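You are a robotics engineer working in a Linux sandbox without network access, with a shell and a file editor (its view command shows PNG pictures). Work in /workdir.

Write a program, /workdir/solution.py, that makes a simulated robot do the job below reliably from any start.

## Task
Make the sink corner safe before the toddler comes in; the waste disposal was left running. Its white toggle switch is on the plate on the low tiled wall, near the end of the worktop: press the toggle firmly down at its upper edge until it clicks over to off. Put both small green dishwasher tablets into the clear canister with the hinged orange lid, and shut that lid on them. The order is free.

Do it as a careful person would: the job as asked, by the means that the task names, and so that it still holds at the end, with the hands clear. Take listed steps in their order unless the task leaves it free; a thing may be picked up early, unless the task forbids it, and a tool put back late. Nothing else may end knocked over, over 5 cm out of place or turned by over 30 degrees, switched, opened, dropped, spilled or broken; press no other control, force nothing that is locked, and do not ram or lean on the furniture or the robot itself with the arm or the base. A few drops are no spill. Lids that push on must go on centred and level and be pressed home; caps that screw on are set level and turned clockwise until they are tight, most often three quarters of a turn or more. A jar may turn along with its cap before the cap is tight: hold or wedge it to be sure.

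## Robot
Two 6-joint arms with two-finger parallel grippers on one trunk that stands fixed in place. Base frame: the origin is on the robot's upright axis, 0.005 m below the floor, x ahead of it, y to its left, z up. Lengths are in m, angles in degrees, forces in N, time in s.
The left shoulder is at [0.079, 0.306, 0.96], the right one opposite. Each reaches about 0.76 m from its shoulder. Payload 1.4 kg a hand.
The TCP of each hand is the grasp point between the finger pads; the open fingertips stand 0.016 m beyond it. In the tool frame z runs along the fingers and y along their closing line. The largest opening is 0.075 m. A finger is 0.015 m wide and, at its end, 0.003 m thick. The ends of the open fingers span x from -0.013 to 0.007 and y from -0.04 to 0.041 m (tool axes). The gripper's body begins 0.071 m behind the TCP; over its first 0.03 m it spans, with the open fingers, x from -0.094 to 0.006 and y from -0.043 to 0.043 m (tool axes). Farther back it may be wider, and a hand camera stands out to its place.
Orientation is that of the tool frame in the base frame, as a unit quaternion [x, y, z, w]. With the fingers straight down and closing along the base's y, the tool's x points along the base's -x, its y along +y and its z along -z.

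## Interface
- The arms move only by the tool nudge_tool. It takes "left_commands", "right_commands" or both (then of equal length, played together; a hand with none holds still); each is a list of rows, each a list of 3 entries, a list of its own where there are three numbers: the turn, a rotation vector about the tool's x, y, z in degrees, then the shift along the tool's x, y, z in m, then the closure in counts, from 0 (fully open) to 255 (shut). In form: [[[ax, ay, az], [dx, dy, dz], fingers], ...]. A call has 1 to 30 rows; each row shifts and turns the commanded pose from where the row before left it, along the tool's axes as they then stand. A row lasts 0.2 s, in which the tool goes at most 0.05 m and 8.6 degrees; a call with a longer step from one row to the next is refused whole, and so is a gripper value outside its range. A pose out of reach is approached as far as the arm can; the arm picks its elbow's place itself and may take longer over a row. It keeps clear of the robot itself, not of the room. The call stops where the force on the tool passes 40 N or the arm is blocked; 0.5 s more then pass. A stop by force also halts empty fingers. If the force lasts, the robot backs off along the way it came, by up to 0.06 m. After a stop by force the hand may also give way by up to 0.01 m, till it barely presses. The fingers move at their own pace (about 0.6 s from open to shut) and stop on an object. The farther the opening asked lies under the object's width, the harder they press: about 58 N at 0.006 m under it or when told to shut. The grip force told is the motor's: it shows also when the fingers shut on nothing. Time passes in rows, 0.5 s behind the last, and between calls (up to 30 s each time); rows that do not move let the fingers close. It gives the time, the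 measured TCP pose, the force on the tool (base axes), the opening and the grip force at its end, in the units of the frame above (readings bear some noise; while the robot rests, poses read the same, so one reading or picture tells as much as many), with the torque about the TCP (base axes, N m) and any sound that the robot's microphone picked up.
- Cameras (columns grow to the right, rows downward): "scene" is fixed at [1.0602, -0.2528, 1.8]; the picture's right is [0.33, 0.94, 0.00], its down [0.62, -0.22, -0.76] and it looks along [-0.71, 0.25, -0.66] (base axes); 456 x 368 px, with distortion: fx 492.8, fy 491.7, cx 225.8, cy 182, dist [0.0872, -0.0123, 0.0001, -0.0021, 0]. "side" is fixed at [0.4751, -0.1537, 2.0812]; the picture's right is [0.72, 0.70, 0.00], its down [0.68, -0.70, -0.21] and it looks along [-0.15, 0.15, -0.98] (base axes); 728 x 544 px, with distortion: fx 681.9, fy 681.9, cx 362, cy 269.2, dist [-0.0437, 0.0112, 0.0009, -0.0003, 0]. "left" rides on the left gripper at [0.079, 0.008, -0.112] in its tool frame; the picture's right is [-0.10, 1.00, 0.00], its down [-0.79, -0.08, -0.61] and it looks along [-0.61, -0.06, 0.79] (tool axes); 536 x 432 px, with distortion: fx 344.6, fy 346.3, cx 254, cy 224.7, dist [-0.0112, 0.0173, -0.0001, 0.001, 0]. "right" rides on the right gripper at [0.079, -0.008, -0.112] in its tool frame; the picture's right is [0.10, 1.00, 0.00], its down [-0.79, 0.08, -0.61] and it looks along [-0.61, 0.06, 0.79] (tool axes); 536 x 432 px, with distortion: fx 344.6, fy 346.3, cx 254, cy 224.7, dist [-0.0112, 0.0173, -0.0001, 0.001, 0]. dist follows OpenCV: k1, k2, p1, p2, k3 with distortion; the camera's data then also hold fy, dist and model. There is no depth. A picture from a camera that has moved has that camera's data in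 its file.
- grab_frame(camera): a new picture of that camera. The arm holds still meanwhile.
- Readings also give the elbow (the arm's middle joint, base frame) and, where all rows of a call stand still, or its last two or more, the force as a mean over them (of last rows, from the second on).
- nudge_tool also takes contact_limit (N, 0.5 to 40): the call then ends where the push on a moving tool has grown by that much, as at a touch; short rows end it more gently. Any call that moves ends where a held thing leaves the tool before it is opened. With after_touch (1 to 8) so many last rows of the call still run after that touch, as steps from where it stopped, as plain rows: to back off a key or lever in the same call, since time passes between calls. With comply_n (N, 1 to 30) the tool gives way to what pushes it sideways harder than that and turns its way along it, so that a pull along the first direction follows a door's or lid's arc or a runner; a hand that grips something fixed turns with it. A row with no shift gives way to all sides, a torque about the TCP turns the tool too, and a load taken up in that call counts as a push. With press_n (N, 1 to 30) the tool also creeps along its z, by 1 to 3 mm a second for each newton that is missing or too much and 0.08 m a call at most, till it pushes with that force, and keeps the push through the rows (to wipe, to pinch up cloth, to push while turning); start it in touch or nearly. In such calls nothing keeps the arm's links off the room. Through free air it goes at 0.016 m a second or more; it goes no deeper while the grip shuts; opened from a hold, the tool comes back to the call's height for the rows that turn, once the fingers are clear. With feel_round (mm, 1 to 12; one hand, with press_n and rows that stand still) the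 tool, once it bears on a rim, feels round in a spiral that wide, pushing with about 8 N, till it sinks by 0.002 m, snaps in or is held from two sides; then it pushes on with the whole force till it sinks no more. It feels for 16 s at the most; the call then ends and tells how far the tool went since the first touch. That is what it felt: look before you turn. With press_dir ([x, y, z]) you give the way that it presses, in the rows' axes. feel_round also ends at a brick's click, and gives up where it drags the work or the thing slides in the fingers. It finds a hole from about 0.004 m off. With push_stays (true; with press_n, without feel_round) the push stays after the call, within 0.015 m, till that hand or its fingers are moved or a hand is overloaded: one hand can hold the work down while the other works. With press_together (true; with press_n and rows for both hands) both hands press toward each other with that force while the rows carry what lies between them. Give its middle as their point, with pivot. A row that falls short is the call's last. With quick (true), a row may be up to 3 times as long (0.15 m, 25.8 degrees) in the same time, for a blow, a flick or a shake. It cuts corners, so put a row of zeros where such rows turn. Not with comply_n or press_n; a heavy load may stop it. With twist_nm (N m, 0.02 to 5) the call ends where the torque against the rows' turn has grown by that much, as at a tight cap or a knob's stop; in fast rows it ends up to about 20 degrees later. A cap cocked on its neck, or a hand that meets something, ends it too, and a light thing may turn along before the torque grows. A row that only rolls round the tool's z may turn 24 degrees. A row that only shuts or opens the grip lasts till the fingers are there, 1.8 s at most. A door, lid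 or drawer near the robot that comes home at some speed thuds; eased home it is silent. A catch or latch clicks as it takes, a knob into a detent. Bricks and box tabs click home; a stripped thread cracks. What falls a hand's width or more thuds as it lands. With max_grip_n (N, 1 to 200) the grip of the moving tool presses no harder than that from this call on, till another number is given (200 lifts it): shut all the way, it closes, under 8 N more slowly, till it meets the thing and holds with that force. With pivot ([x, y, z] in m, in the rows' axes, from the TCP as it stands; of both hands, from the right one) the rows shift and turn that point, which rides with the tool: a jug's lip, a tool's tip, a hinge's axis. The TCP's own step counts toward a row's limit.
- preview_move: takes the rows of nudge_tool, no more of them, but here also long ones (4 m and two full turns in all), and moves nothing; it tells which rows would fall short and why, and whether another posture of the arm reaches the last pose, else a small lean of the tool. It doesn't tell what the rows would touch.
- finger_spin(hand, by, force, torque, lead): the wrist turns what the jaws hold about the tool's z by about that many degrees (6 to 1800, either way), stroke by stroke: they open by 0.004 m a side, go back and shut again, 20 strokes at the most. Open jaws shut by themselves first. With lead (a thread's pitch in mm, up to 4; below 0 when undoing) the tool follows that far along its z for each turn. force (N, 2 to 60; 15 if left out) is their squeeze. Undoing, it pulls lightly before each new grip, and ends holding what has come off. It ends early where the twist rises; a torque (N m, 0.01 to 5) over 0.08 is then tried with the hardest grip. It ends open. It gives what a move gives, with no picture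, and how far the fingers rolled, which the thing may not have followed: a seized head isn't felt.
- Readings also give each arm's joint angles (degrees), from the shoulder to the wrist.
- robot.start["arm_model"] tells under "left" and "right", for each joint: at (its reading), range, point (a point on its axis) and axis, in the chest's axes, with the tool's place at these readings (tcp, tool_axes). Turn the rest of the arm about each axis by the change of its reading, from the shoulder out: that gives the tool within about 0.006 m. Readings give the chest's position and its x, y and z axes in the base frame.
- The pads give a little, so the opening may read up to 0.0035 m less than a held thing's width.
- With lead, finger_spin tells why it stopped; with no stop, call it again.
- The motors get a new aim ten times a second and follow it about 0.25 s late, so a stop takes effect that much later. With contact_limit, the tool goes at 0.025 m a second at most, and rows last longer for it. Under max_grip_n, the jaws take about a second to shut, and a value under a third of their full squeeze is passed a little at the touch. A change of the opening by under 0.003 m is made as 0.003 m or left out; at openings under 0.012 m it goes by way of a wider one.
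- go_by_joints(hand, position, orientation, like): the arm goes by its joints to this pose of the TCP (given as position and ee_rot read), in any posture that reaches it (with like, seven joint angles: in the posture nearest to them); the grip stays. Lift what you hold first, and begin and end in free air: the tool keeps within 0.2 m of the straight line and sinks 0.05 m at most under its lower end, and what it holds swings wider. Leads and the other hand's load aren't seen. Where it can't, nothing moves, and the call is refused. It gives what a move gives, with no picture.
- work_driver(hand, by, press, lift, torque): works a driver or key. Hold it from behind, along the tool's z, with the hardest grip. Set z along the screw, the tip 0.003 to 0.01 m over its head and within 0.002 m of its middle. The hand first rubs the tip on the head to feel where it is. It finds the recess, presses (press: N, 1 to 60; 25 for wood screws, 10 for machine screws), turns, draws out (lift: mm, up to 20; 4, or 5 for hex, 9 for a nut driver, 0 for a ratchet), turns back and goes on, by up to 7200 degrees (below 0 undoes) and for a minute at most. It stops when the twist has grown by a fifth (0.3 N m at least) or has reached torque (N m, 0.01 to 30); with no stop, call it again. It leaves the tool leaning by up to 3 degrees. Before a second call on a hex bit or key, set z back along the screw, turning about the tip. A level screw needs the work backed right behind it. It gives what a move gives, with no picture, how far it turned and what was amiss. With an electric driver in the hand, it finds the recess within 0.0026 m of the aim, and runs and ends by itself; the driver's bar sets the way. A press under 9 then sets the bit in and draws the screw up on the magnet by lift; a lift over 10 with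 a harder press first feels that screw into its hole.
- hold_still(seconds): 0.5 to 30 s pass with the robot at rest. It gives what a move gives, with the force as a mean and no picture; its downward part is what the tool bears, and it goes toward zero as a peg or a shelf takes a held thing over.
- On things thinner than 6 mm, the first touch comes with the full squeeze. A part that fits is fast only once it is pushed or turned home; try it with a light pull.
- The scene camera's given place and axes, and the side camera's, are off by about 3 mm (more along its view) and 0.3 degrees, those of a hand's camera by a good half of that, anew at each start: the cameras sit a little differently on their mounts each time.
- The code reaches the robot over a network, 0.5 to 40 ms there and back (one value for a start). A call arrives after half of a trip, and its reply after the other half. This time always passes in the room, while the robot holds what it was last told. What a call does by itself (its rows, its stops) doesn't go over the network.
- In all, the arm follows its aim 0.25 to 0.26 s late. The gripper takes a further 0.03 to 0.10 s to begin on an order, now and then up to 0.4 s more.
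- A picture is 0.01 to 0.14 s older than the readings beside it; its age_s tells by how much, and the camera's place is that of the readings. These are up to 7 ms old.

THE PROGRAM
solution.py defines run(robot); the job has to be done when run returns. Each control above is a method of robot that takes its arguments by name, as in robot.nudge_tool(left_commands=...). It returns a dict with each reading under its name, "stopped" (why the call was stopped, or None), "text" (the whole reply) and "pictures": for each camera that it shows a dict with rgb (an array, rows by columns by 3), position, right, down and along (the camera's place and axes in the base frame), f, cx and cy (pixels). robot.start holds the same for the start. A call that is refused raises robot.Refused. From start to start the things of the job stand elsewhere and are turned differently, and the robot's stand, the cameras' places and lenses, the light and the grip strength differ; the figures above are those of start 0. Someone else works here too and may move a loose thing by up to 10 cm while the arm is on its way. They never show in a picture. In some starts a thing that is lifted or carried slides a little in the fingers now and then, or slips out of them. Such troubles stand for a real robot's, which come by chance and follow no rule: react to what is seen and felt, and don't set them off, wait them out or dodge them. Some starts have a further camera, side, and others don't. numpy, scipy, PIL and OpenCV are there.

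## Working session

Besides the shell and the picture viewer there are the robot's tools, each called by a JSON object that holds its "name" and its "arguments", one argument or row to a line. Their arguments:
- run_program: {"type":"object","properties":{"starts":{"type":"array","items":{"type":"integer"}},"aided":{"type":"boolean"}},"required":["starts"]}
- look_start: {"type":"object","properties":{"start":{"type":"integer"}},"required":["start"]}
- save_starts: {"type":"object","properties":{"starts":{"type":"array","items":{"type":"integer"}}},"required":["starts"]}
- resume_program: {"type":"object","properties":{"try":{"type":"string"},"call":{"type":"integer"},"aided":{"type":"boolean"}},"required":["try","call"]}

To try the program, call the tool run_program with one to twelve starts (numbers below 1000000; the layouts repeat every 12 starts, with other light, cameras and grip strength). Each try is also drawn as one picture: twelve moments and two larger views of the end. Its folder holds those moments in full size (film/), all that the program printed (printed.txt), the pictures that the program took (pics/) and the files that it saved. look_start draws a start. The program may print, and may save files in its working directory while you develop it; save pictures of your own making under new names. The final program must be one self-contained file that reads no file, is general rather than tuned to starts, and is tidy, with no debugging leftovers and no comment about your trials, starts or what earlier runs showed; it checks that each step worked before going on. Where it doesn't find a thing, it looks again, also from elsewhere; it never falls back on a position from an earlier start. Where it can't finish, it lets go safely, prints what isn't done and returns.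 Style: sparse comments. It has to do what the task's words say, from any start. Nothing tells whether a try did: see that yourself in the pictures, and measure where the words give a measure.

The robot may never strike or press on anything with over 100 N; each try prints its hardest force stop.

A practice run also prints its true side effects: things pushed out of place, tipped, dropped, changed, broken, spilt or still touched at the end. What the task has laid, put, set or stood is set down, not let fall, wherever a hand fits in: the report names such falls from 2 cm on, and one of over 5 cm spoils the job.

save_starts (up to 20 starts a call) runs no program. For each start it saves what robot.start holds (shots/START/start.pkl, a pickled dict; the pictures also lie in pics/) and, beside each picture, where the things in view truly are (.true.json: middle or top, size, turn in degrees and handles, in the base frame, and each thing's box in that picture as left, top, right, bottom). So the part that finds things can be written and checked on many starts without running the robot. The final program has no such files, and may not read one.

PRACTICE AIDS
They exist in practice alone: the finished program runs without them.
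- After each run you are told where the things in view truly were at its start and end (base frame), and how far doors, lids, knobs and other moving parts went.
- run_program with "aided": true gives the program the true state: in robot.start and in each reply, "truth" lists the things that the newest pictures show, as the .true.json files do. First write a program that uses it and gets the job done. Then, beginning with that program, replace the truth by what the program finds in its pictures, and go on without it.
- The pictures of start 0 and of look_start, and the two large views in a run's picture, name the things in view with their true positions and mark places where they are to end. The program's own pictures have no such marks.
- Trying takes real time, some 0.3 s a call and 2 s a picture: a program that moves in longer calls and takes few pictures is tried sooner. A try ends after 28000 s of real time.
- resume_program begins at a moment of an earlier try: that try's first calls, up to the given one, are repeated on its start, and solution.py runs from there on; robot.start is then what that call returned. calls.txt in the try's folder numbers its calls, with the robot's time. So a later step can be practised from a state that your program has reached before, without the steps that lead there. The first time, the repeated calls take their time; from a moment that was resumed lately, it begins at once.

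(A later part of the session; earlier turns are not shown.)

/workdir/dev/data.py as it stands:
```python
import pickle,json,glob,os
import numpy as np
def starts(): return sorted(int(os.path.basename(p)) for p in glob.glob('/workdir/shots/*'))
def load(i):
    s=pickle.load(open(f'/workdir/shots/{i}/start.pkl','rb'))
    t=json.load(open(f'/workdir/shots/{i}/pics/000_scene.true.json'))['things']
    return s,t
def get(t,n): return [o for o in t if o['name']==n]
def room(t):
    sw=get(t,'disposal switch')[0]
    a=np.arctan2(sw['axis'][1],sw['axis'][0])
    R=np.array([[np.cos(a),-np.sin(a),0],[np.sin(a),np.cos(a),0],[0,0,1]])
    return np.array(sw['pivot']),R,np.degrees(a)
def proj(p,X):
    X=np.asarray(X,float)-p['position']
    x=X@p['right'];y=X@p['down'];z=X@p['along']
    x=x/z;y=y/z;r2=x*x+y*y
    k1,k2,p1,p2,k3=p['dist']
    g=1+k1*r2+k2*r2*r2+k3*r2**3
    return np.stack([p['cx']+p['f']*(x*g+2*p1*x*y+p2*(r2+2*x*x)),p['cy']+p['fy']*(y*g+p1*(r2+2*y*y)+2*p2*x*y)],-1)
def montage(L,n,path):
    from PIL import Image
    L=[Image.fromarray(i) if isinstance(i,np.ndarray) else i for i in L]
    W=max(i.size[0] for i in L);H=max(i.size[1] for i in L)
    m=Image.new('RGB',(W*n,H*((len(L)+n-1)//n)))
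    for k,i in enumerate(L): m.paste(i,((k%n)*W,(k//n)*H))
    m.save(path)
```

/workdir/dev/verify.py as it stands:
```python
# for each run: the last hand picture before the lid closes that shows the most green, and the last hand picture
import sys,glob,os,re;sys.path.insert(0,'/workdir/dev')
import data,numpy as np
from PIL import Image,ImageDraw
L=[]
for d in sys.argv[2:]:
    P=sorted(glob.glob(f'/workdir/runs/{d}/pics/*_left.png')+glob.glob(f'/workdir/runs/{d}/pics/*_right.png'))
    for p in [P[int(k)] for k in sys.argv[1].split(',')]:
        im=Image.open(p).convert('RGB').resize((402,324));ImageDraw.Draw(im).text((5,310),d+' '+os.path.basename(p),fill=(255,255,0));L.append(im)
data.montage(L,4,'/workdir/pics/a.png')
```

{"name": "run_program", "arguments": {
  "starts": [800004,808081,816158,824235,832312,840389,848466,856543,864620,872697,880774,888851]
}}

```text
start 800004: the program ran to its end; ended at 384 s after 240 calls; force stops 0; side effects: none; picture: runs/027_start800004/film.png
truly, at the start (base frame, m): disposal switch middle [0.476, -0.261, 1.043], turned to 40.0 degrees (shut 0.0, open 40.0); dishwasher tablet middle [0.588, 0.18, 0.931], turned 57.0 degrees; vacuum canister middle [0.454, 0.03, 0.972], turned 20.0 degrees; dishwasher tablet middle [0.514, 0.233, 0.931], turned -48.0 degrees; vacuum canister lid middle [0.424, 0.112, 1.082], turned to 100.0 degrees (shut 0.0, open 100.0); dishwasher start button middle [0.398, 0.263, 0.8], slid to -0.0 (shut 0.0, open 0.002); vacuum canister pump middle [0.399, 0.18, 1.056], slid to -0.0 (shut 0.0, open 0.03); vacuum canister release button middle [0.454, 0.136, 1.11], slid to -0.0 (shut 0.0, open 0.004); vacuum indicator peg middle [0.385, 0.114, 1.11], slid to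 -0.0 (shut 0.0, open 0.01); drying mat middle [0.51, 0.042, 0.927], its own corners [[0.692, -0.073, 0.929], [0.701, 0.127, 0.928], [0.337, 0.144, 0.927], [0.325, -0.045, 0.927]], 97% lying open
truly, at the end (base frame, m): disposal switch middle [0.476, -0.261, 1.035], turned to -0.0 degrees (shut 0.0, open 40.0); vacuum canister middle [0.454, 0.029, 0.972], turned 20.0 degrees; dishwasher tablet middle [0.461, 0.008, 0.942], turned 11.0 degrees; vacuum canister lid middle [0.455, 0.027, 1.027], turned to -0.0 degrees (shut 0.0, open 100.0); vacuum indicator peg middle [0.432, -0.014, 1.036], slid to -0.0 (shut 0.0, open 0.01); vacuum canister pump middle [0.451, 0.038, 1.102], slid to -0.0 (shut 0.0, open 0.03); vacuum canister release button middle [0.5, 0.011, 1.034], slid to -0.0 (shut 0.0, open 0.004); drying mat middle [0.51, 0.042, 0.927], its own corners [[0.692, -0.073, 0.929], [0.701, 0.127, 0.928], [0.338, 0.144, 0.927], [0.325, -0.045, 0.927]], 97% lying open; dishwasher start button middle [0.398, 0.263, 0.8], slid to -0.0 (shut 0.0, open 0.002); pacifier middle [0.652, 0.012, 0.948], turned 92.0 degrees; bottle nipple middle [0.68, -0.172, 0.951], turned 91.0 degrees; shelf riser middle [0.403, -0.429, 1.239], turned 91.0 degrees; pill bottle middle [0.39, -0.387, 1.374], turned 106.0 degrees; plastic cup middle [0.775, -0.08, 1.02], turned 91.0 degrees; pill bottle middle [0.436, -0.387, 1.381], turned 112.0 degrees; travel tumbler middle [0.543, -0.448, 1.234], turned 91.0 degrees
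truly, parts that move: disposal switch turns from 0 (shut) to 40 (open) degrees: 40 at the start, -0 to 40 on the way, -0 at the end; vacuum canister lid turns from 0 (shut) to 100 (open) degrees: 100 at the start, -0 to 100 on the way, -0 at the end; dishwasher start button slides from 0 (shut) to 2 (open) mm: -0 at the start, -0 to -0 on the way, -0 at the end; vacuum canister pump slides from 0 (shut) to 30 (open) mm: -0 at the start, -0 to -0 on the way, -0 at the end; vacuum canister release button slides from 0 (shut) to 4 (open) mm: -0 at the start, -0 to -0 on the way, -0 at the end; vacuum indicator peg slides from 0 (shut) to 10 (open) mm: -0 at the start, -0 to -0 on the way, -0 at the end; dishwasher program dial turns from 0 (shut) to 240 (open) degrees: 0 at the start, 0 to 0 on the way, 0 at the end; dishwasher power button slides from 0 (shut) to 2 (open) mm: -0 at the start, -0 to -0 on the way, -0 at the end

start 808081: the program ran to its end; ended at 417 s after 274 calls; force stops 0; side effects: none; picture: runs/027_start808081/film.png
truly, at the start (base frame, m): disposal switch middle [0.652, -0.418, 1.036], turned to 40.0 degrees (shut 0.0, open 40.0); dishwasher tablet middle [0.69, 0.044, 0.924], turned 150.0 degrees; vacuum canister middle [0.564, -0.152, 0.966], turned -92.0 degrees; dishwasher tablet middle [0.532, 0.09, 0.924], turned 35.0 degrees; vacuum canister lid middle [0.649, -0.155, 1.077], turned to 100.0 degrees (shut 0.0, open 100.0); dishwasher start button middle [0.542, 0.1, 0.793], slid to -0.0 (shut 0.0, open 0.002); drying mat middle [0.662, -0.123, 0.92], its own corners [[0.856, -0.213, 0.922], [0.837, -0.016, 0.921], [0.489, -0.034, 0.92], [0.502, -0.223, 0.92]], 92% lying open; vacuum canister pump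 middle [0.722, -0.157, 1.053], slid to -0.0 (shut 0.0, open 0.03); pacifier middle [0.807, -0.145, 0.941], turned 104.0 degrees
truly, at the end (base frame, m): disposal switch middle [0.652, -0.418, 1.028], turned to -0.0 degrees (shut 0.0, open 40.0); dishwasher tablet middle [0.554, -0.153, 0.951], turned 174.0 degrees; vacuum canister middle [0.563, -0.153, 0.966], turned -92.0 degrees; dishwasher tablet middle [0.562, -0.152, 0.936], turned 1.0 degrees; vacuum canister lid middle [0.559, -0.153, 1.021], turned to -0.0 degrees (shut 0.0, open 100.0); vacuum canister release button middle [0.528, -0.188, 1.027], slid to -0.0 (shut 0.0, open 0.004); vacuum indicator peg middle [0.53, -0.116, 1.03], slid to -0.0 (shut 0.0, open 0.01); vacuum canister pump middle [0.569, -0.153, 1.097], slid to -0.0 (shut 0.0, open 0.03); drying mat middle [0.662, -0.123, 0.92], its own corners [[0.856, -0.213, 0.922], [0.837, -0.016, 0.921], [0.488, -0.034, 0.92], [0.502, -0.223, 0.92]], 93% lying open; dishwasher start button middle [0.542, 0.1, 0.793], slid to -0.0 (shut 0.0, open 0.002); shelf riser middle [0.589, -0.591, 1.232], turned 94.0 degrees; pill bottle middle [0.574, -0.55, 1.367], turned 109.0 degrees
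truly, parts that move: disposal switch turns from 0 (shut) to 40 (open) degrees: 40 at the start, -0 to 40 on the way, -0 at the end; vacuum canister lid turns from 0 (shut) to 100 (open) degrees: 100 at the start, -0 to 100 on the way, -0 at the end; dishwasher start button slides from 0 (shut) to 2 (open) mm: -0 at the start, -0 to -0 on the way, -0 at the end; vacuum canister pump slides from 0 (shut) to 30 (open) mm: -0 at the start, -0 to -0 on the way, -0 at the end; dishwasher program dial turns from 0 (shut) to 240 (open) degrees: 0 at the start, 0 to 0 on the way, 0 at the end; dishwasher power button slides from 0 (shut) to 2 (open) mm: -0 at the start, -0 to -0 on the way, -0 at the end; vacuum canister release button slides from 0 (shut) to 4 (open) mm: -0 at the start, -0 to -0 on the way, -0 at the end; vacuum indicator peg slides from 0 (shut) to 10 (open) mm: -0 at the start, -0 to -0 on the way, -0 at the end

start 816158: the program ran to its end; ended at 386 s after 248 calls; force stops 0; side effects: none; picture: runs/027_start816158/film.png
truly, at the start (base frame, m): disposal switch middle [0.77, -0.394, 1.029], turned to 40.0 degrees (shut 0.0, open 40.0); dishwasher tablet middle [0.601, 0.136, 0.917], turned 21.0 degrees; vacuum canister middle [0.587, -0.134, 0.958], turned 33.0 degrees; dishwasher tablet middle [0.49, -0.054, 0.917], turned 129.0 degrees; vacuum canister lid middle [0.539, -0.061, 1.068], turned to 100.0 degrees (shut 0.0, open 100.0); dishwasher program dial middle [0.581, 0.146, 0.792], turned to 0.0 degrees (shut 0.0, open 240.0); drying mat middle [0.608, -0.143, 0.913], its own corners [[0.819, -0.11, 0.915], [0.702, 0.045, 0.914], [0.401, -0.175, 0.912], [0.527, -0.333, 0.913]], 100% lying open; vacuum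 canister pump middle [0.5, 0.0, 1.042], slid to -0.0 (shut 0.0, open 0.03); vacuum indicator peg middle [0.501, -0.068, 1.095], slid to -0.0 (shut 0.0, open 0.01); vacuum canister release button middle [0.563, -0.031, 1.096], slid to -0.0 (shut 0.0, open 0.004)
truly, at the end (base frame, m): disposal switch middle [0.77, -0.394, 1.02], turned to -0.0 degrees (shut 0.0, open 40.0); dishwasher tablet middle [0.585, -0.155, 0.928], turned 13.0 degrees; vacuum canister middle [0.587, -0.135, 0.958], turned 33.0 degrees; dishwasher tablet middle [0.621, -0.15, 0.928], turned -165.0 degrees; vacuum canister lid middle [0.589, -0.137, 1.013], turned to -0.0 degrees (shut 0.0, open 100.0); vacuum indicator peg middle [0.575, -0.182, 1.022], slid to -0.0 (shut 0.0, open 0.01); vacuum canister pump middle [0.582, -0.127, 1.088], slid to -0.0 (shut 0.0, open 0.03); vacuum canister release button middle [0.635, -0.143, 1.02], slid to -0.0 (shut 0.0, open 0.004); drying mat middle [0.608, -0.143, 0.913], its own corners [[0.819, -0.11, 0.915], [0.702, 0.045, 0.914], [0.401, -0.175, 0.912], [0.527, -0.333, 0.913]], 100% lying open; dishwasher program dial middle [0.581, 0.146, 0.792], turned to 0.0 degrees (shut 0.0, open 240.0)
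truly, parts that move: disposal switch turns from 0 (shut) to 40 (open) degrees: 40 at the start, -0 to 40 on the way, -0 at the end; vacuum canister lid turns from 0 (shut) to 100 (open) degrees: 100 at the start, -0 to 100 on the way, -0 at the end; dishwasher program dial turns from 0 (shut) to 240 (open) degrees: 0 at the start, 0 to 0 on the way, 0 at the end; vacuum canister pump slides from 0 (shut) to 30 (open) mm: -0 at the start, -0 to -0 on the way, -0 at the end; vacuum indicator peg slides from 0 (shut) to 10 (open) mm: -0 at the start, -0 to -0 on the way, -0 at the end; vacuum canister release button slides from 0 (shut) to 4 (open) mm: -0 at the start, -0 to -0 on the way, -0 at the end

start 824235: the program ran to its end; ended at 362 s after 230 calls; force stops 0; side effects: none; picture: runs/027_start824235/film.png
truly, at the start (base frame, m): disposal switch middle [0.551, -0.315, 1.027], turned to 40.0 degrees (shut 0.0, open 40.0); dishwasher tablet middle [0.671, 0.185, 0.916], turned 34.0 degrees; vacuum canister middle [0.509, 0.02, 0.957], turned -27.0 degrees; dishwasher tablet middle [0.46, 0.196, 0.916], turned -150.0 degrees; vacuum canister lid middle [0.549, 0.1, 1.065], turned to 100.0 degrees (shut 0.0, open 100.0); vacuum canister pump middle [0.582, 0.163, 1.038], slid to -0.0 (shut 0.0, open 0.03); vacuum indicator peg middle [0.524, 0.13, 1.093], slid to -0.0 (shut 0.0, open 0.01); vacuum canister release button middle [0.587, 0.095, 1.094], slid to -0.0 (shut 0.0, open 0.004); drying mat middle [0.597, -0.018, 0.911], its own corners [[0.784, -0.12, 0.913], [0.773, 0.076, 0.913], [0.451, 0.088, 0.911], [0.407, -0.096, 0.911]], 91% lying open
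truly, at the end (base frame, m): disposal switch middle [0.551, -0.315, 1.019], turned to -0.0 degrees (shut 0.0, open 40.0); dishwasher tablet middle [0.502, 0.006, 0.944], turned 54.0 degrees; vacuum canister middle [0.509, 0.018, 0.957], turned -27.0 degrees; dishwasher tablet middle [0.505, 0.01, 0.929], turned 150.0 degrees; vacuum canister lid middle [0.508, 0.016, 1.012], turned to -0.0 degrees (shut 0.0, open 100.0); vacuum canister pump middle [0.513, 0.027, 1.087], slid to -0.0 (shut 0.0, open 0.03); vacuum indicator peg middle [0.462, 0.006, 1.021], slid to -0.0 (shut 0.0, open 0.01); shelf riser middle [0.473, -0.482, 1.223], turned 89.0 degrees; vacuum canister release button middle [0.526, -0.027, 1.019], slid to -0.0 (shut 0.0, open 0.004); pill bottle middle [0.462, -0.439, 1.358], turned 104.0 degrees; medicine basket middle [0.473, -0.482, 1.385], turned 89.0 degrees; pill bottle middle [0.507, -0.44, 1.366], turned 110.0 degrees; pill bottle middle [0.457, -0.486, 1.376], turned 89.0 degrees; travel tumbler middle [0.613, -0.504, 1.218], turned 89.0 degrees; pill bottle cap middle [0.462, -0.439, 1.396], turned 104.0 degrees; pill bottle middle [0.501, -0.487, 1.361], turned 114.0 degrees
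truly, parts that move: disposal switch turns from 0 (shut) to 40 (open) degrees: 40 at the start, 0 to 40 on the way, -0 at the end; vacuum canister lid turns from 0 (shut) to 100 (open) degrees: 100 at the start, -0 to 100 on the way, -0 at the end; vacuum canister pump slides from 0 (shut) to 30 (open) mm: -0 at the start, -0 to -0 on the way, -0 at the end; vacuum indicator peg slides from 0 (shut) to 10 (open) mm: -0 at the start, -0 to -0 on the way, -0 at the end; vacuum canister release button slides from 0 (shut) to 4 (open) mm: -0 at the start, -0 to -0 on the way, -0 at the end

start 832312: the program ran to its end; ended at 334 s after 208 calls; force stops 0; side effects: none; picture: runs/027_start832312/film.png
truly, at the start (base frame, m): disposal switch middle [0.746, -0.099, 1.04], turned to 40.0 degrees (shut 0.0, open 40.0); dishwasher tablet middle [0.539, 0.319, 0.928], turned -93.0 degrees; vacuum canister middle [0.509, 0.109, 0.97], turned -56.0 degrees; dishwasher tablet middle [0.374, 0.181, 0.928], turned -151.0 degrees; vacuum canister lid middle [0.584, 0.157, 1.078], turned to 100.0 degrees (shut 0.0, open 100.0); dishwasher start button middle [0.346, 0.247, 0.797], slid to -0.0 (shut 0.0, open 0.002); dishwasher program dial middle [0.549, 0.437, 0.803], turned to 0.0 degrees (shut 0.0, open 240.0); drying mat middle [0.57, 0.142, 0.924], its own corners [[0.78, 0.192, 0.927], [0.648, 0.332, 0.925], [0.382, 0.119, 0.924], [0.488, -0.047, 0.924]], 95% lying open; vacuum indicator peg middle [0.576, 0.195, 1.106], slid to -0.0 (shut 0.0, open 0.01); pacifier middle [0.694, 0.219, 0.945], turned 141.0 degrees; vacuum canister pump middle [0.643, 0.197, 1.052], slid to -0.0 (shut 0.0, open 0.03); vacuum canister release button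 middle [0.614, 0.134, 1.106], slid to -0.0 (shut 0.0, open 0.004); dishwasher door middle [0.55, 0.376, 0.483], turned to -0.0 degrees (shut 0.0, open 88.0); tea box middle [0.422, -0.744, 0.876], turned -138.0 degrees
truly, at the end (base frame, m): disposal switch middle [0.746, -0.099, 1.032], turned to -0.0 degrees (shut 0.0, open 40.0); vacuum canister middle [0.508, 0.108, 0.97], turned -57.0 degrees; vacuum canister lid middle [0.506, 0.106, 1.024], turned to -0.0 degrees (shut 0.0, open 100.0); vacuum indicator peg middle [0.461, 0.12, 1.034], slid to -0.0 (shut 0.0, open 0.01); vacuum canister pump middle [0.517, 0.113, 1.1], slid to -0.0 (shut 0.0, open 0.03); vacuum canister release button middle [0.501, 0.06, 1.031], slid to -0.0 (shut 0.0, open 0.004); drying mat middle [0.57, 0.142, 0.924], its own corners [[0.78, 0.192, 0.927], [0.648, 0.332, 0.925], [0.381, 0.119, 0.924], [0.488, -0.047, 0.924]], 95% lying open; pacifier middle [0.694, 0.219, 0.945], turned 141.0 degrees; cocoa tin middle [0.47, -0.72, 1.031], turned -111.0 degrees
truly, parts that move: disposal switch turns from 0 (shut) to 40 (open) degrees: 40 at the start, -0 to 40 on the way, -0 at the end; vacuum canister lid turns from 0 (shut) to 100 (open) degrees: 100 at the start, -0 to 100 on the way, -0 at the end; dishwasher start button slides from 0 (shut) to 2 (open) mm: -0 at the start, -0 to -0 on the way, -0 at the end; dishwasher program dial turns from 0 (shut) to 240 (open) degrees: 0 at the start, 0 to 0 on the way, 0 at the end; vacuum indicator peg slides from 0 (shut) to 10 (open) mm: -0 at the start, -0 to -0 on the way, -0 at the end; vacuum canister pump slides from 0 (shut) to 30 (open) mm: -0 at the start, -0 to -0 on the way, -0 at the end; vacuum canister release button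 slides from 0 (shut) to 4 (open) mm: -0 at the start, -0 to -0 on the way, -0 at the end; dishwasher door turns from 0 (shut) to 88 (open) degrees: -0 at the start, -0 to -0 on the way, -0 at the end

start 840389: the program ran to its end; ended at 525 s after 341 calls; force stops 0; side effects: none; picture: runs/027_start840389/film.png
truly, at the start (base frame, m): disposal switch middle [0.551, -0.308, 1.027], turned to 40.0 degrees (shut 0.0, open 40.0); dishwasher tablet middle [0.654, 0.191, 0.916], turned 33.0 degrees; vacuum canister middle [0.551, -0.096, 0.956], turned 85.0 degrees; dishwasher tablet middle [0.571, 0.15, 0.916], turned 12.0 degrees; vacuum canister lid middle [0.463, -0.093, 1.065], turned to 100.0 degrees (shut 0.0, open 100.0); dishwasher start button middle [0.415, 0.204, 0.784], slid to -0.0 (shut 0.0, open 0.002); vacuum canister pump middle [0.392, -0.085, 1.039], slid to -0.0 (shut 0.0, open 0.03); vacuum indicator peg middle [0.445, -0.129, 1.091], slid to -0.0 (shut 0.0, open 0.01); dishwasher program dial middle [0.69, 0.246, 0.79], turned to 0.0 degrees (shut 0.0, open 240.0); vacuum canister release button middle [0.454, -0.057, 1.095], slid to -0.0 (shut 0.0, open 0.004); drying mat middle [0.558, -0.009, 0.911], its own corners [[0.75, -0.1, 0.914], [0.741, 0.094, 0.913], [0.363, 0.072, 0.911], [0.401, -0.127, 0.912]], 96% lying open; pacifier middle [0.7, -0.027, 0.931], turned 91.0 degrees; bottle nipple middle [0.744, -0.197, 0.936], turned 97.0 degrees
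truly, at the end (base frame, m): disposal switch middle [0.551, -0.308, 1.019], turned to -0.0 degrees (shut 0.0, open 40.0); dishwasher tablet middle [0.593, -0.078, 0.932], turned -1.0 degrees; vacuum canister middle [0.552, -0.096, 0.956], turned 85.0 degrees; dishwasher tablet middle [0.567, -0.106, 0.926], turned -5.0 degrees; vacuum canister lid middle [0.554, -0.099, 1.01], turned to -0.0 degrees (shut 0.0, open 100.0); vacuum canister pump middle [0.542, -0.102, 1.086], slid to -0.0 (shut 0.0, open 0.03); pill bottle middle [0.48, -0.443, 1.358], turned 112.0 degrees; shelf riser middle [0.497, -0.484, 1.223], turned 97.0 degrees; pill bottle middle [0.525, -0.438, 1.366], turned 118.0 degrees; medicine basket middle [0.497, -0.484, 1.385], turned 97.0 degrees; vacuum indicator peg middle [0.581, -0.138, 1.018], slid to -0.0 (shut 0.0, open 0.01); vacuum canister release button middle [0.587, -0.067, 1.019], slid to -0.0 (shut 0.0, open 0.004); travel tumbler middle [0.638, -0.487, 1.218], turned 97.0 degrees; drying mat middle [0.558, -0.009, 0.911], its own corners [[0.75, -0.1, 0.914], [0.741, 0.094, 0.913], [0.364, 0.072, 0.911], [0.401, -0.127, 0.911]], 96% lying open; dishwasher program dial middle [0.69, 0.246, 0.79], turned to 0.0 degrees (shut 0.0, open 240.0)
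truly, parts that move: disposal switch turns from 0 (shut) to 40 (open) degrees: 40 at the start, -0 to 40 on the way, -0 at the end; vacuum canister lid turns from 0 (shut) to 100 (open) degrees: 100 at the start, -0 to 100 on the way, -0 at the end; dishwasher start button slides from 0 (shut) to 2 (open) mm: -0 at the start, -0 to -0 on the way, -0 at the end; vacuum canister pump slides from 0 (shut) to 30 (open) mm: -0 at the start, -0 to -0 on the way, -0 at the end; vacuum indicator peg slides from 0 (shut) to 10 (open) mm: -0 at the start, -0 to -0 on the way, -0 at the end; dishwasher program dial turns from 0 (shut) to 240 (open) degrees: 0 at the start, 0 to 0 on the way, 0 at the end; vacuum canister release button slides from 0 (shut) to 4 (open) mm: -0 at the start, -0 to -0 on the way, -0 at the end

start 848466: the program ran to its end; ended at 356 s after 219 calls; force stops 0; side effects: none; picture: runs/027_start848466/film.png
truly, at the start (base frame, m): disposal switch middle [0.767, -0.036, 1.043], turned to 40.0 degrees (shut 0.0, open 40.0); dishwasher tablet middle [0.56, 0.472, 0.932], turned -171.0 degrees; vacuum canister middle [0.617, 0.175, 0.974], turned 146.0 degrees; dishwasher tablet middle [0.475, 0.321, 0.932], turned 68.0 degrees; vacuum canister lid middle [0.567, 0.103, 1.083], turned to 100.0 degrees (shut 0.0, open 100.0); dishwasher start button middle [0.364, 0.307, 0.8], slid to -0.0 (shut 0.0, open 0.002); dishwasher program dial middle [0.565, 0.499, 0.806], turned to 0.0 degrees (shut 0.0, open 240.0); drying mat middle [0.605, 0.213, 0.927], its own corners [[0.81, 0.243, 0.929], [0.69, 0.404, 0.929], [0.403, 0.161, 0.927], [0.551, 0.023, 0.927]], 96% lying open; cocoa tin middle [0.496, -0.659, 1.034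], turned -111.0 degrees; vacuum canister pump middle [0.527, 0.043, 1.058], slid to -0.0 (shut 0.0, open 0.03); vacuum canister release button middle [0.53, 0.114, 1.111], slid to -0.0 (shut 0.0, open 0.004); crumb tin middle [0.414, -0.722, 1.034], turned -155.0 degrees
truly, at the end (base frame, m): disposal switch middle [0.767, -0.036, 1.035], turned to -0.0 degrees (shut 0.0, open 40.0); vacuum canister middle [0.618, 0.175, 0.973], turned 146.0 degrees; dishwasher tablet middle [0.637, 0.199, 0.943], turned -34.0 degrees; vacuum canister lid middle [0.619, 0.178, 1.028], turned to -0.0 degrees (shut 0.0, open 100.0); vacuum canister release button middle [0.606, 0.224, 1.034], slid to -0.0 (shut 0.0, open 0.004); vacuum canister pump middle [0.612, 0.17, 1.103], slid to -0.0 (shut 0.0, open 0.03); drying mat middle [0.605, 0.213, 0.927], its own corners [[0.81, 0.243, 0.929], [0.69, 0.404, 0.929], [0.403, 0.161, 0.927], [0.551, 0.023, 0.927]], 96% lying open; vacuum indicator peg middle [0.666, 0.183, 1.037], slid to -0.0 (shut 0.0, open 0.01); cocoa tin middle [0.496, -0.659, 1.034], turned -111.0 degrees; dishwasher program dial middle [0.565, 0.499, 0.806], turned to 0.0 degrees (shut 0.0, open 240.0); pacifier middle [0.737, 0.281, 0.949], turned 135.0 degrees; crumb tin middle [0.414, -0.722, 1.034], turned -155.0 degrees; tea box middle [0.449, -0.683, 0.879], turned -137.0 degrees
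truly, parts that move: disposal switch turns from 0 (shut) to 40 (open) degrees: 40 at the start, -0 to 40 on the way, -0 at the end; vacuum canister lid turns from 0 (shut) to 100 (open) degrees: 100 at the start, -0 to 100 on the way, -0 at the end; dishwasher start button slides from 0 (shut) to 2 (open) mm: -0 at the start, -0 to -0 on the way, -0 at the end; dishwasher program dial turns from 0 (shut) to 240 (open) degrees: 0 at the start, 0 to 0 on the way, 0 at the end; vacuum canister pump slides from 0 (shut) to 30 (open) mm: -0 at the start, -0 to -0 on the way, -0 at the end; vacuum canister release button slides from 0 (shut) to 4 (open) mm: -0 at the start, -0 to -0 on the way, -0 at the end; vacuum indicator peg slides from 0 (shut) to 10 (open) mm: -0 at the start, -0 to -0 on the way, -0 at the end; dishwasher power button slides from 0 (shut) to 2 (open) mm: -0 at the start, -0 to -0 on the way, -0 at the end

start 856543: the program ran to its end; ended at 370 s after 225 calls; force stops 0; side effects: none; picture: runs/027_start856543/film.png
truly, at the start (base frame, m): disposal switch middle [0.796, 0.061, 1.04], turned to 40.0 degrees (shut 0.0, open 40.0); dishwasher tablet middle [0.574, 0.57, 0.929], turned 166.0 degrees; vacuum canister middle [0.543, 0.253, 0.97], turned -108.0 degrees; dishwasher tablet middle [0.448, 0.426, 0.929], turned -74.0 degrees; vacuum canister lid middle [0.627, 0.226, 1.079], turned to 100.0 degrees (shut 0.0, open 100.0); dishwasher start button middle [0.357, 0.358, 0.797], slid to -0.0 (shut 0.0, open 0.002); tea box middle [0.55, -0.618, 0.876], turned -131.0 degrees; cocoa tin middle [0.594, -0.588, 1.031], turned -104.0 degrees; dishwasher program dial middle [0.537, 0.57, 0.803], turned to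 0.0 degrees (shut 0.0, open 240.0); crumb tin middle [0.52, -0.66, 1.031], turned -148.0 degrees; drying mat middle [0.602, 0.289, 0.924], its own corners [[0.805, 0.366, 0.926], [0.65, 0.488, 0.926], [0.413, 0.234, 0.924], [0.548, 0.092, 0.924]], 95% lying open; gelatin box middle [0.467, -0.708, 0.876], turned -131.0 degrees
truly, at the end (base frame, m): disposal switch middle [0.796, 0.061, 1.032], turned to -0.0 degrees (shut 0.0, open 40.0); dishwasher tablet middle [0.542, 0.283, 0.945], turned 170.0 degrees; vacuum canister middle [0.54, 0.253, 0.97], turned -110.0 degrees; dishwasher tablet middle [0.531, 0.25, 0.939], turned -91.0 degrees; vacuum canister lid middle [0.537, 0.254, 1.024], turned to -0.0 degrees (shut 0.0, open 100.0); vacuum canister release button middle [0.496, 0.231, 1.031], slid to -0.0 (shut 0.0, open 0.004); vacuum indicator peg middle [0.521, 0.298, 1.034], slid to -0.0 (shut 0.0, open 0.01); vacuum canister pump middle [0.548, 0.25, 1.1], slid to -0.0 (shut 0.0, open 0.03); drying mat middle [0.6, 0.289, 0.924], its own corners [[0.805, 0.365, 0.926], [0.65, 0.488, 0.926], [0.408, 0.233, 0.924], [0.545, 0.093, 0.924]], 96% lying open; dishwasher start button middle [0.357, 0.358, 0.797], slid to -0.0 (shut 0.0, open 0.002); cocoa tin middle [0.594, -0.588, 1.031], turned -104.0 degrees; pacifier middle [0.721, 0.374, 0.946], turned 118.0 degrees; crumb tin middle [0.52, -0.66, 1.031], turned -148.0 degrees; dishwasher program dial middle [0.537, 0.57, 0.803], turned to 0.0 degrees (shut 0.0, open 240.0); tea box middle [0.55, -0.618, 0.876], turned -131.0 degrees
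truly, parts that move: disposal switch turns from 0 (shut) to 40 (open) degrees: 40 at the start, -0 to 40 on the way, -0 at the end; vacuum canister lid turns from 0 (shut) to 100 (open) degrees: 100 at the start, -0 to 100 on the way, -0 at the end; dishwasher start button slides from 0 (shut) to 2 (open) mm: -0 at the start, -0 to -0 on the way, -0 at the end; dishwasher program dial turns from 0 (shut) to 240 (open) degrees: 0 at the start, 0 to 0 on the way, 0 at the end; vacuum canister pump slides from 0 (shut) to 30 (open) mm: -0 at the start, -0 to -0 on the way, -0 at the end; dishwasher power button slides from 0 (shut) to 2 (open) mm: -0 at the start, -0 to -0 on the way, -0 at the end; vacuum canister release button slides from 0 (shut) to 4 (open) mm: -0 at the start, -0 to -0 on the way, -0 at the end; vacuum indicator peg slides from 0 (shut) to 10 (open) mm: -0 at the start, -0 to -0 on the way, -0 at the end

start 864620: the program ran to its end; ended at 369 s after 218 calls; force stops 0; side effects: none; picture: runs/027_start864620/film.png
truly, at the start (base frame, m): disposal switch middle [0.494, -0.308, 1.028], turned to 40.0 degrees (shut 0.0, open 40.0); dishwasher tablet middle [0.591, 0.204, 0.916], turned -16.0 degrees; vacuum canister middle [0.53, 0.054, 0.958], turned -27.0 degrees; dishwasher tablet middle [0.389, 0.163, 0.916], turned 180.0 degrees; vacuum canister lid middle [0.57, 0.134, 1.066], turned to 100.0 degrees (shut 0.0, open 100.0); vacuum canister pump middle [0.603, 0.197, 1.04], slid to -0.0 (shut 0.0, open 0.03); vacuum indicator peg middle [0.544, 0.164, 1.093], slid to -0.0 (shut 0.0, open 0.01); vacuum canister release button middle [0.607, 0.128, 1.095], slid to -0.0 (shut 0.0, open 0.004); drying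 mat middle [0.558, -0.009, 0.912], its own corners [[0.732, -0.132, 0.914], [0.75, 0.064, 0.914], [0.413, 0.109, 0.912], [0.363, -0.084, 0.912]], 95% lying open
truly, at the end (base frame, m): disposal switch middle [0.494, -0.308, 1.02], turned to -0.0 degrees (shut 0.0, open 40.0); dishwasher tablet middle [0.559, 0.025, 0.935], turned -28.0 degrees; vacuum canister middle [0.529, 0.053, 0.957], turned -27.0 degrees; dishwasher tablet middle [0.535, 0.047, 0.927], turned 152.0 degrees; vacuum canister lid middle [0.528, 0.051, 1.012], turned to -0.0 degrees (shut 0.0, open 100.0); vacuum indicator peg middle [0.482, 0.041, 1.021], slid to -0.0 (shut 0.0, open 0.01); vacuum canister release button middle [0.546, 0.008, 1.019], slid to -0.0 (shut 0.0, open 0.004); vacuum canister pump middle [0.534, 0.062, 1.087], slid to -0.0 (shut 0.0, open 0.03); drying mat middle [0.558, -0.009, 0.912], its own corners [[0.732, -0.132, 0.914], [0.75, 0.064, 0.914], [0.413, 0.109, 0.912], [0.363, -0.084, 0.912]], 95% lying open; pacifier middle [0.696, -0.056, 0.934], turned 94.0 degrees; bottle nipple middle [0.705, -0.237, 0.936], turned 86.0 degrees; shelf riser middle [0.406, -0.47, 1.224], turned 86.0 degrees; pill bottle middle [0.398, -0.427, 1.359], turned 101.0 degrees; pill bottle middle [0.443, -0.43, 1.366], turned 107.0 degrees; plastic cup middle [0.807, -0.154, 1.005], turned 86.0 degrees; travel tumbler middle [0.544, -0.501, 1.219], turned 86.0 degrees
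truly, parts that move: disposal switch turns from 0 (shut) to 40 (open) degrees: 40 at the start, -0 to 40 on the way, -0 at the end; vacuum canister lid turns from 0 (shut) to 100 (open) degrees: 100 at the start, -0 to 100 on the way, -0 at the end; vacuum canister pump slides from 0 (shut) to 30 (open) mm: -0 at the start, -0 to -0 on the way, -0 at the end; vacuum indicator peg slides from 0 (shut) to 10 (open) mm: -0 at the start, -0 to -0 on the way, -0 at the end; vacuum canister release button slides from 0 (shut) to 4 (open) mm: -0 at the start, -0 to -0 on the way, -0 at the end; dishwasher program dial turns from 0 (shut) to 240 (open) degrees: 0 at the start, 0 to 0 on the way, 0 at the end

start 872697: the program ran to its end; ended at 378 s after 248 calls; force stops 0; side effects: none; picture: runs/027_start872697/film.png
truly, at the start (base frame, m): disposal switch middle [0.757, -0.134, 1.039], turned to 40.0 degrees (shut 0.0, open 40.0); dishwasher tablet middle [0.568, 0.399, 0.928], turned 90.0 degrees; vacuum canister middle [0.569, -0.033, 0.968], turned -6.0 degrees; dishwasher tablet middle [0.37, 0.169, 0.928], turned -119.0 degrees; vacuum canister lid middle [0.581, 0.052, 1.079], turned to 100.0 degrees (shut 0.0, open 100.0); dishwasher start button middle [0.345, 0.197, 0.796], slid to -0.0 (shut 0.0, open 0.002); dishwasher program dial middle [0.541, 0.395, 0.802], turned to 0.0 degrees (shut 0.0, open 240.0); drying mat middle [0.582, 0.109, 0.923], its own corners [[0.793, 0.151, 0.925], [0.666, 0.306, 0.925], [0.377, 0.061, 0.923], [0.511, -0.09, 0.923]], 100% lying open; vacuum canister pump middle [0.588, 0.124, 1.055], slid to -0.0 (shut 0.0, open 0.03); vacuum indicator peg middle [0.547, 0.07, 1.108], slid to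 -0.0 (shut 0.0, open 0.01); pacifier middle [0.717, 0.187, 0.945], turned 123.0 degrees
truly, at the end (base frame, m): disposal switch middle [0.757, -0.134, 1.031], turned to -0.0 degrees (shut 0.0, open 40.0); dishwasher tablet middle [0.588, -0.057, 0.936], turned 106.0 degrees; vacuum canister middle [0.569, -0.034, 0.968], turned -6.0 degrees; dishwasher tablet middle [0.57, -0.013, 0.938], turned 153.0 degrees; vacuum canister lid middle [0.57, -0.038, 1.022], turned to -0.0 degrees (shut 0.0, open 100.0); vacuum indicator peg middle [0.532, -0.064, 1.032], slid to -0.0 (shut 0.0, open 0.01); drying mat middle [0.582, 0.109, 0.923], its own corners [[0.793, 0.151, 0.925], [0.666, 0.306, 0.925], [0.377, 0.061, 0.923], [0.511, -0.089, 0.922]], 100% lying open; vacuum canister release button middle [0.603, -0.072, 1.027], slid to -0.0 (shut 0.0, open 0.004); vacuum canister pump middle [0.574, -0.028, 1.098], slid to -0.0 (shut 0.0, open 0.03); pacifier middle [0.717, 0.187, 0.945], turned 123.0 degrees
truly, parts that move: disposal switch turns from 0 (shut) to 40 (open) degrees: 40 at the start, -0 to 40 on the way, -0 at the end; vacuum canister lid turns from 0 (shut) to 100 (open) degrees: 100 at the start, -0 to 100 on the way, -0 at the end; dishwasher start button slides from 0 (shut) to 2 (open) mm: -0 at the start, -0 to -0 on the way, -0 at the end; dishwasher program dial turns from 0 (shut) to 240 (open) degrees: 0 at the start, 0 to 0 on the way, 0 at the end; vacuum canister pump slides from 0 (shut) to 30 (open) mm: -0 at the start, -0 to -0 on the way, -0 at the end; vacuum indicator peg slides from 0 (shut) to 10 (open) mm: -0 at the start, -0 to -0 on the way, -0 at the end; vacuum canister release button slides from 0 (shut) to 4 (open) mm: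 -0 at the start, -0 to -0 on the way, -0 at the end; dishwasher power button slides from 0 (shut) to 2 (open) mm: -0 at the start, -0 to -0 on the way, -0 at the end

start 880774: the program ran to its end; ended at 344 s after 202 calls; force stops 0; side effects: none; picture: runs/027_start880774/film.png
truly, at the start (base frame, m): disposal switch middle [0.553, -0.251, 1.039], turned to 40.0 degrees (shut 0.0, open 40.0); dishwasher tablet middle [0.666, 0.255, 0.928], turned 126.0 degrees; vacuum canister middle [0.499, -0.036, 0.969], turned -122.0 degrees; dishwasher tablet middle [0.562, 0.265, 0.928], turned -40.0 degrees; vacuum canister lid middle [0.574, -0.087, 1.075], turned to 100.0 degrees (shut 0.0, open 100.0); dishwasher start button middle [0.436, 0.265, 0.796], slid to -0.0 (shut 0.0, open 0.002); cocoa tin middle [-0.038, -0.587, 1.03], turned -148.0 degrees; shelf riser middle [0.492, -0.425, 1.235], turned 95.0 degrees; drying mat middle [0.57, 0.047, 0.923], its own corners [[0.763, -0.048, 0.925], [0.755, 0.152, 0.925], [0.377, 0.132, 0.923], [0.402, -0.069, 0.924]], 100% lying open; medicine basket middle [0.492, -0.425, 1.397], turned 95.0 degrees; pill bottle middle [0.483, -0.524, 1.37], turned 119.0 degrees; pill bottle middle [0.477, -0.384, 1.37], turned 110.0 degrees; pill bottle middle [0.482, -0.477, 1.378], turned 92.0 degrees; pill bottle middle [0.477, -0.431, 1.388], turned 95.0 degrees; drink flask middle [0.597, -0.592, 1.253], turned 95.0 degrees; pill bottle middle [0.521, -0.427, 1.373], turned 120.0 degrees
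truly, at the end (base frame, m): disposal switch middle [0.553, -0.251, 1.031], turned to -0.0 degrees (shut 0.0, open 40.0); dishwasher tablet middle [0.514, -0.015, 0.944], turned 151.0 degrees; vacuum canister middle [0.499, -0.035, 0.968], turned -122.0 degrees; dishwasher tablet middle [0.504, -0.044, 0.938], turned -23.0 degrees; vacuum canister lid middle [0.497, -0.034, 1.023], turned to -0.0 degrees (shut 0.0, open 100.0); vacuum canister release button middle [0.452, -0.049, 1.03], slid to -0.0 (shut 0.0, open 0.004); dishwasher start button middle [0.436, 0.265, 0.796], slid to -0.0 (shut 0.0, open 0.002); vacuum indicator peg middle [0.49, 0.012, 1.033], slid to -0.0 (shut 0.0, open 0.01); vacuum canister pump middle [0.507, -0.042, 1.098], slid to -0.0 (shut 0.0, open 0.03); shelf riser middle [0.492, -0.425, 1.235], turned 95.0 degrees; drying mat middle [0.57, 0.047, 0.923], its own corners [[0.763, -0.048, 0.925], [0.755, 0.152, 0.925], [0.377, 0.132, 0.923], [0.402, -0.069, 0.924]], 100% lying open; pill bottle middle [0.477, -0.384, 1.37], turned 110.0 degrees; medicine basket middle [0.492, -0.425, 1.397], turned 95.0 degrees; pill bottle middle [0.477, -0.431, 1.388], turned 95.0 degrees; pill bottle middle [0.522, -0.38, 1.378], turned 116.0 degrees; pill bottle cap middle [0.477, -0.384, 1.407], turned 110.0 degrees
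truly, parts that move: disposal switch turns from 0 (shut) to 40 (open) degrees: 40 at the start, -0 to 40 on the way, -0 at the end; vacuum canister lid turns from 0 (shut) to 100 (open) degrees: 100 at the start, -0 to 100 on the way, -0 at the end; dishwasher start button slides from 0 (shut) to 2 (open) mm: -0 at the start, -0 to -0 on the way, -0 at the end; vacuum canister pump slides from 0 (shut) to 30 (open) mm: -0 at the start, -0 to -0 on the way, -0 at the end; dishwasher program dial turns from 0 (shut) to 240 (open) degrees: 0 at the start, 0 to 0 on the way, 0 at the end; dishwasher power button slides from 0 (shut) to 2 (open) mm: -0 at the start, -0 to -0 on the way, -0 at the end; vacuum canister release button slides from 0 (shut) to 4 (open) mm: -0 at the start, -0 to -0 on the way, -0 at the end; vacuum indicator peg slides from 0 (shut) to 10 (open) mm: -0 at the start, -0 to -0 on the way, -0 at the end

start 888851: the program ran to its end; ended at 349 s after 211 calls; force stops 0; side effects: none; picture: runs/027_start888851/film.png
truly, at the start (base frame, m): disposal switch middle [0.815, -0.121, 1.032], turned to 40.0 degrees (shut 0.0, open 40.0); dishwasher tablet middle [0.585, 0.37, 0.921], turned -165.0 degrees; vacuum canister middle [0.549, 0.021, 0.962], turned 141.0 degrees; dishwasher tablet middle [0.478, 0.155, 0.921], turned 170.0 degrees; vacuum canister lid middle [0.494, -0.048, 1.07], turned to 100.0 degrees (shut 0.0, open 100.0); vacuum canister pump middle [0.449, -0.104, 1.044], slid to -0.0 (shut 0.0, open 0.03); dishwasher program dial middle [0.586, 0.403, 0.795], turned to 0.0 degrees (shut 0.0, open 240.0); drying mat middle [0.63, 0.114, 0.916], its own corners [[0.837, 0.169, 0.918], [0.7, 0.313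, 0.918], [0.445, 0.039, 0.916], [0.582, -0.083, 0.918]], 95% lying open
truly, at the end (base frame, m): disposal switch middle [0.815, -0.121, 1.024], turned to -0.0 degrees (shut 0.0, open 40.0); vacuum canister middle [0.55, 0.022, 0.962], turned 141.0 degrees; vacuum canister lid middle [0.551, 0.024, 1.016], turned to -0.0 degrees (shut 0.0, open 100.0); vacuum canister release button middle [0.542, 0.07, 1.023], slid to -0.0 (shut 0.0, open 0.004); vacuum canister pump middle [0.544, 0.015, 1.092], slid to -0.0 (shut 0.0, open 0.03); drying mat middle [0.63, 0.114, 0.916], its own corners [[0.837, 0.169, 0.918], [0.7, 0.313, 0.918], [0.444, 0.04, 0.916], [0.577, -0.082, 0.916]], 95% lying open; vacuum indicator peg middle [0.598, 0.025, 1.026], slid to -0.0 (shut 0.0, open 0.01); dishwasher program dial middle [0.586, 0.403, 0.795], turned to 0.0 degrees (shut 0.0, open 240.0); pacifier middle [0.76, 0.194, 0.938], turned 148.0 degrees
truly, parts that move: disposal switch turns from 0 (shut) to 40 (open) degrees: 40 at the start, -0 to 40 on the way, -0 at the end; vacuum canister lid turns from 0 (shut) to 100 (open) degrees: 100 at the start, -0 to 100 on the way, -0 at the end; vacuum canister pump slides from 0 (shut) to 30 (open) mm: -0 at the start, -0 to -0 on the way, -0 at the end; dishwasher program dial turns from 0 (shut) to 240 (open) degrees: 0 at the start, 0 to 0 on the way, 0 at the end; dishwasher power button slides from 0 (shut) to 2 (open) mm: -0 at the start, -0 to -0 on the way, -0 at the end; vacuum canister release button slides from 0 (shut) to 4 (open) mm: -0 at the start, -0 to -0 on the way, -0 at the end; vacuum indicator peg slides from 0 (shut) to 10 (open) mm: -0 at the start, -0 to -0 on the way, -0 at the end
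```

```bash
cd /workdir; for d in runs/027_*; do echo "$d: $(cat $d/printed.txt | tr '\n' '|')"; done; cd dev; python3 verify.py -4,-1 027_start800004 027_start832312 027_start848466 027_start888851
```

```text
runs/027_start800004: 
runs/027_start808081: 
runs/027_start816158: 
runs/027_start824235: 
runs/027_start832312: 
runs/027_start840389: 
runs/027_start848466: 
runs/027_start856543: 
runs/027_start864620: 
runs/027_start872697: 
runs/027_start880774: 
runs/027_start888851: 
```

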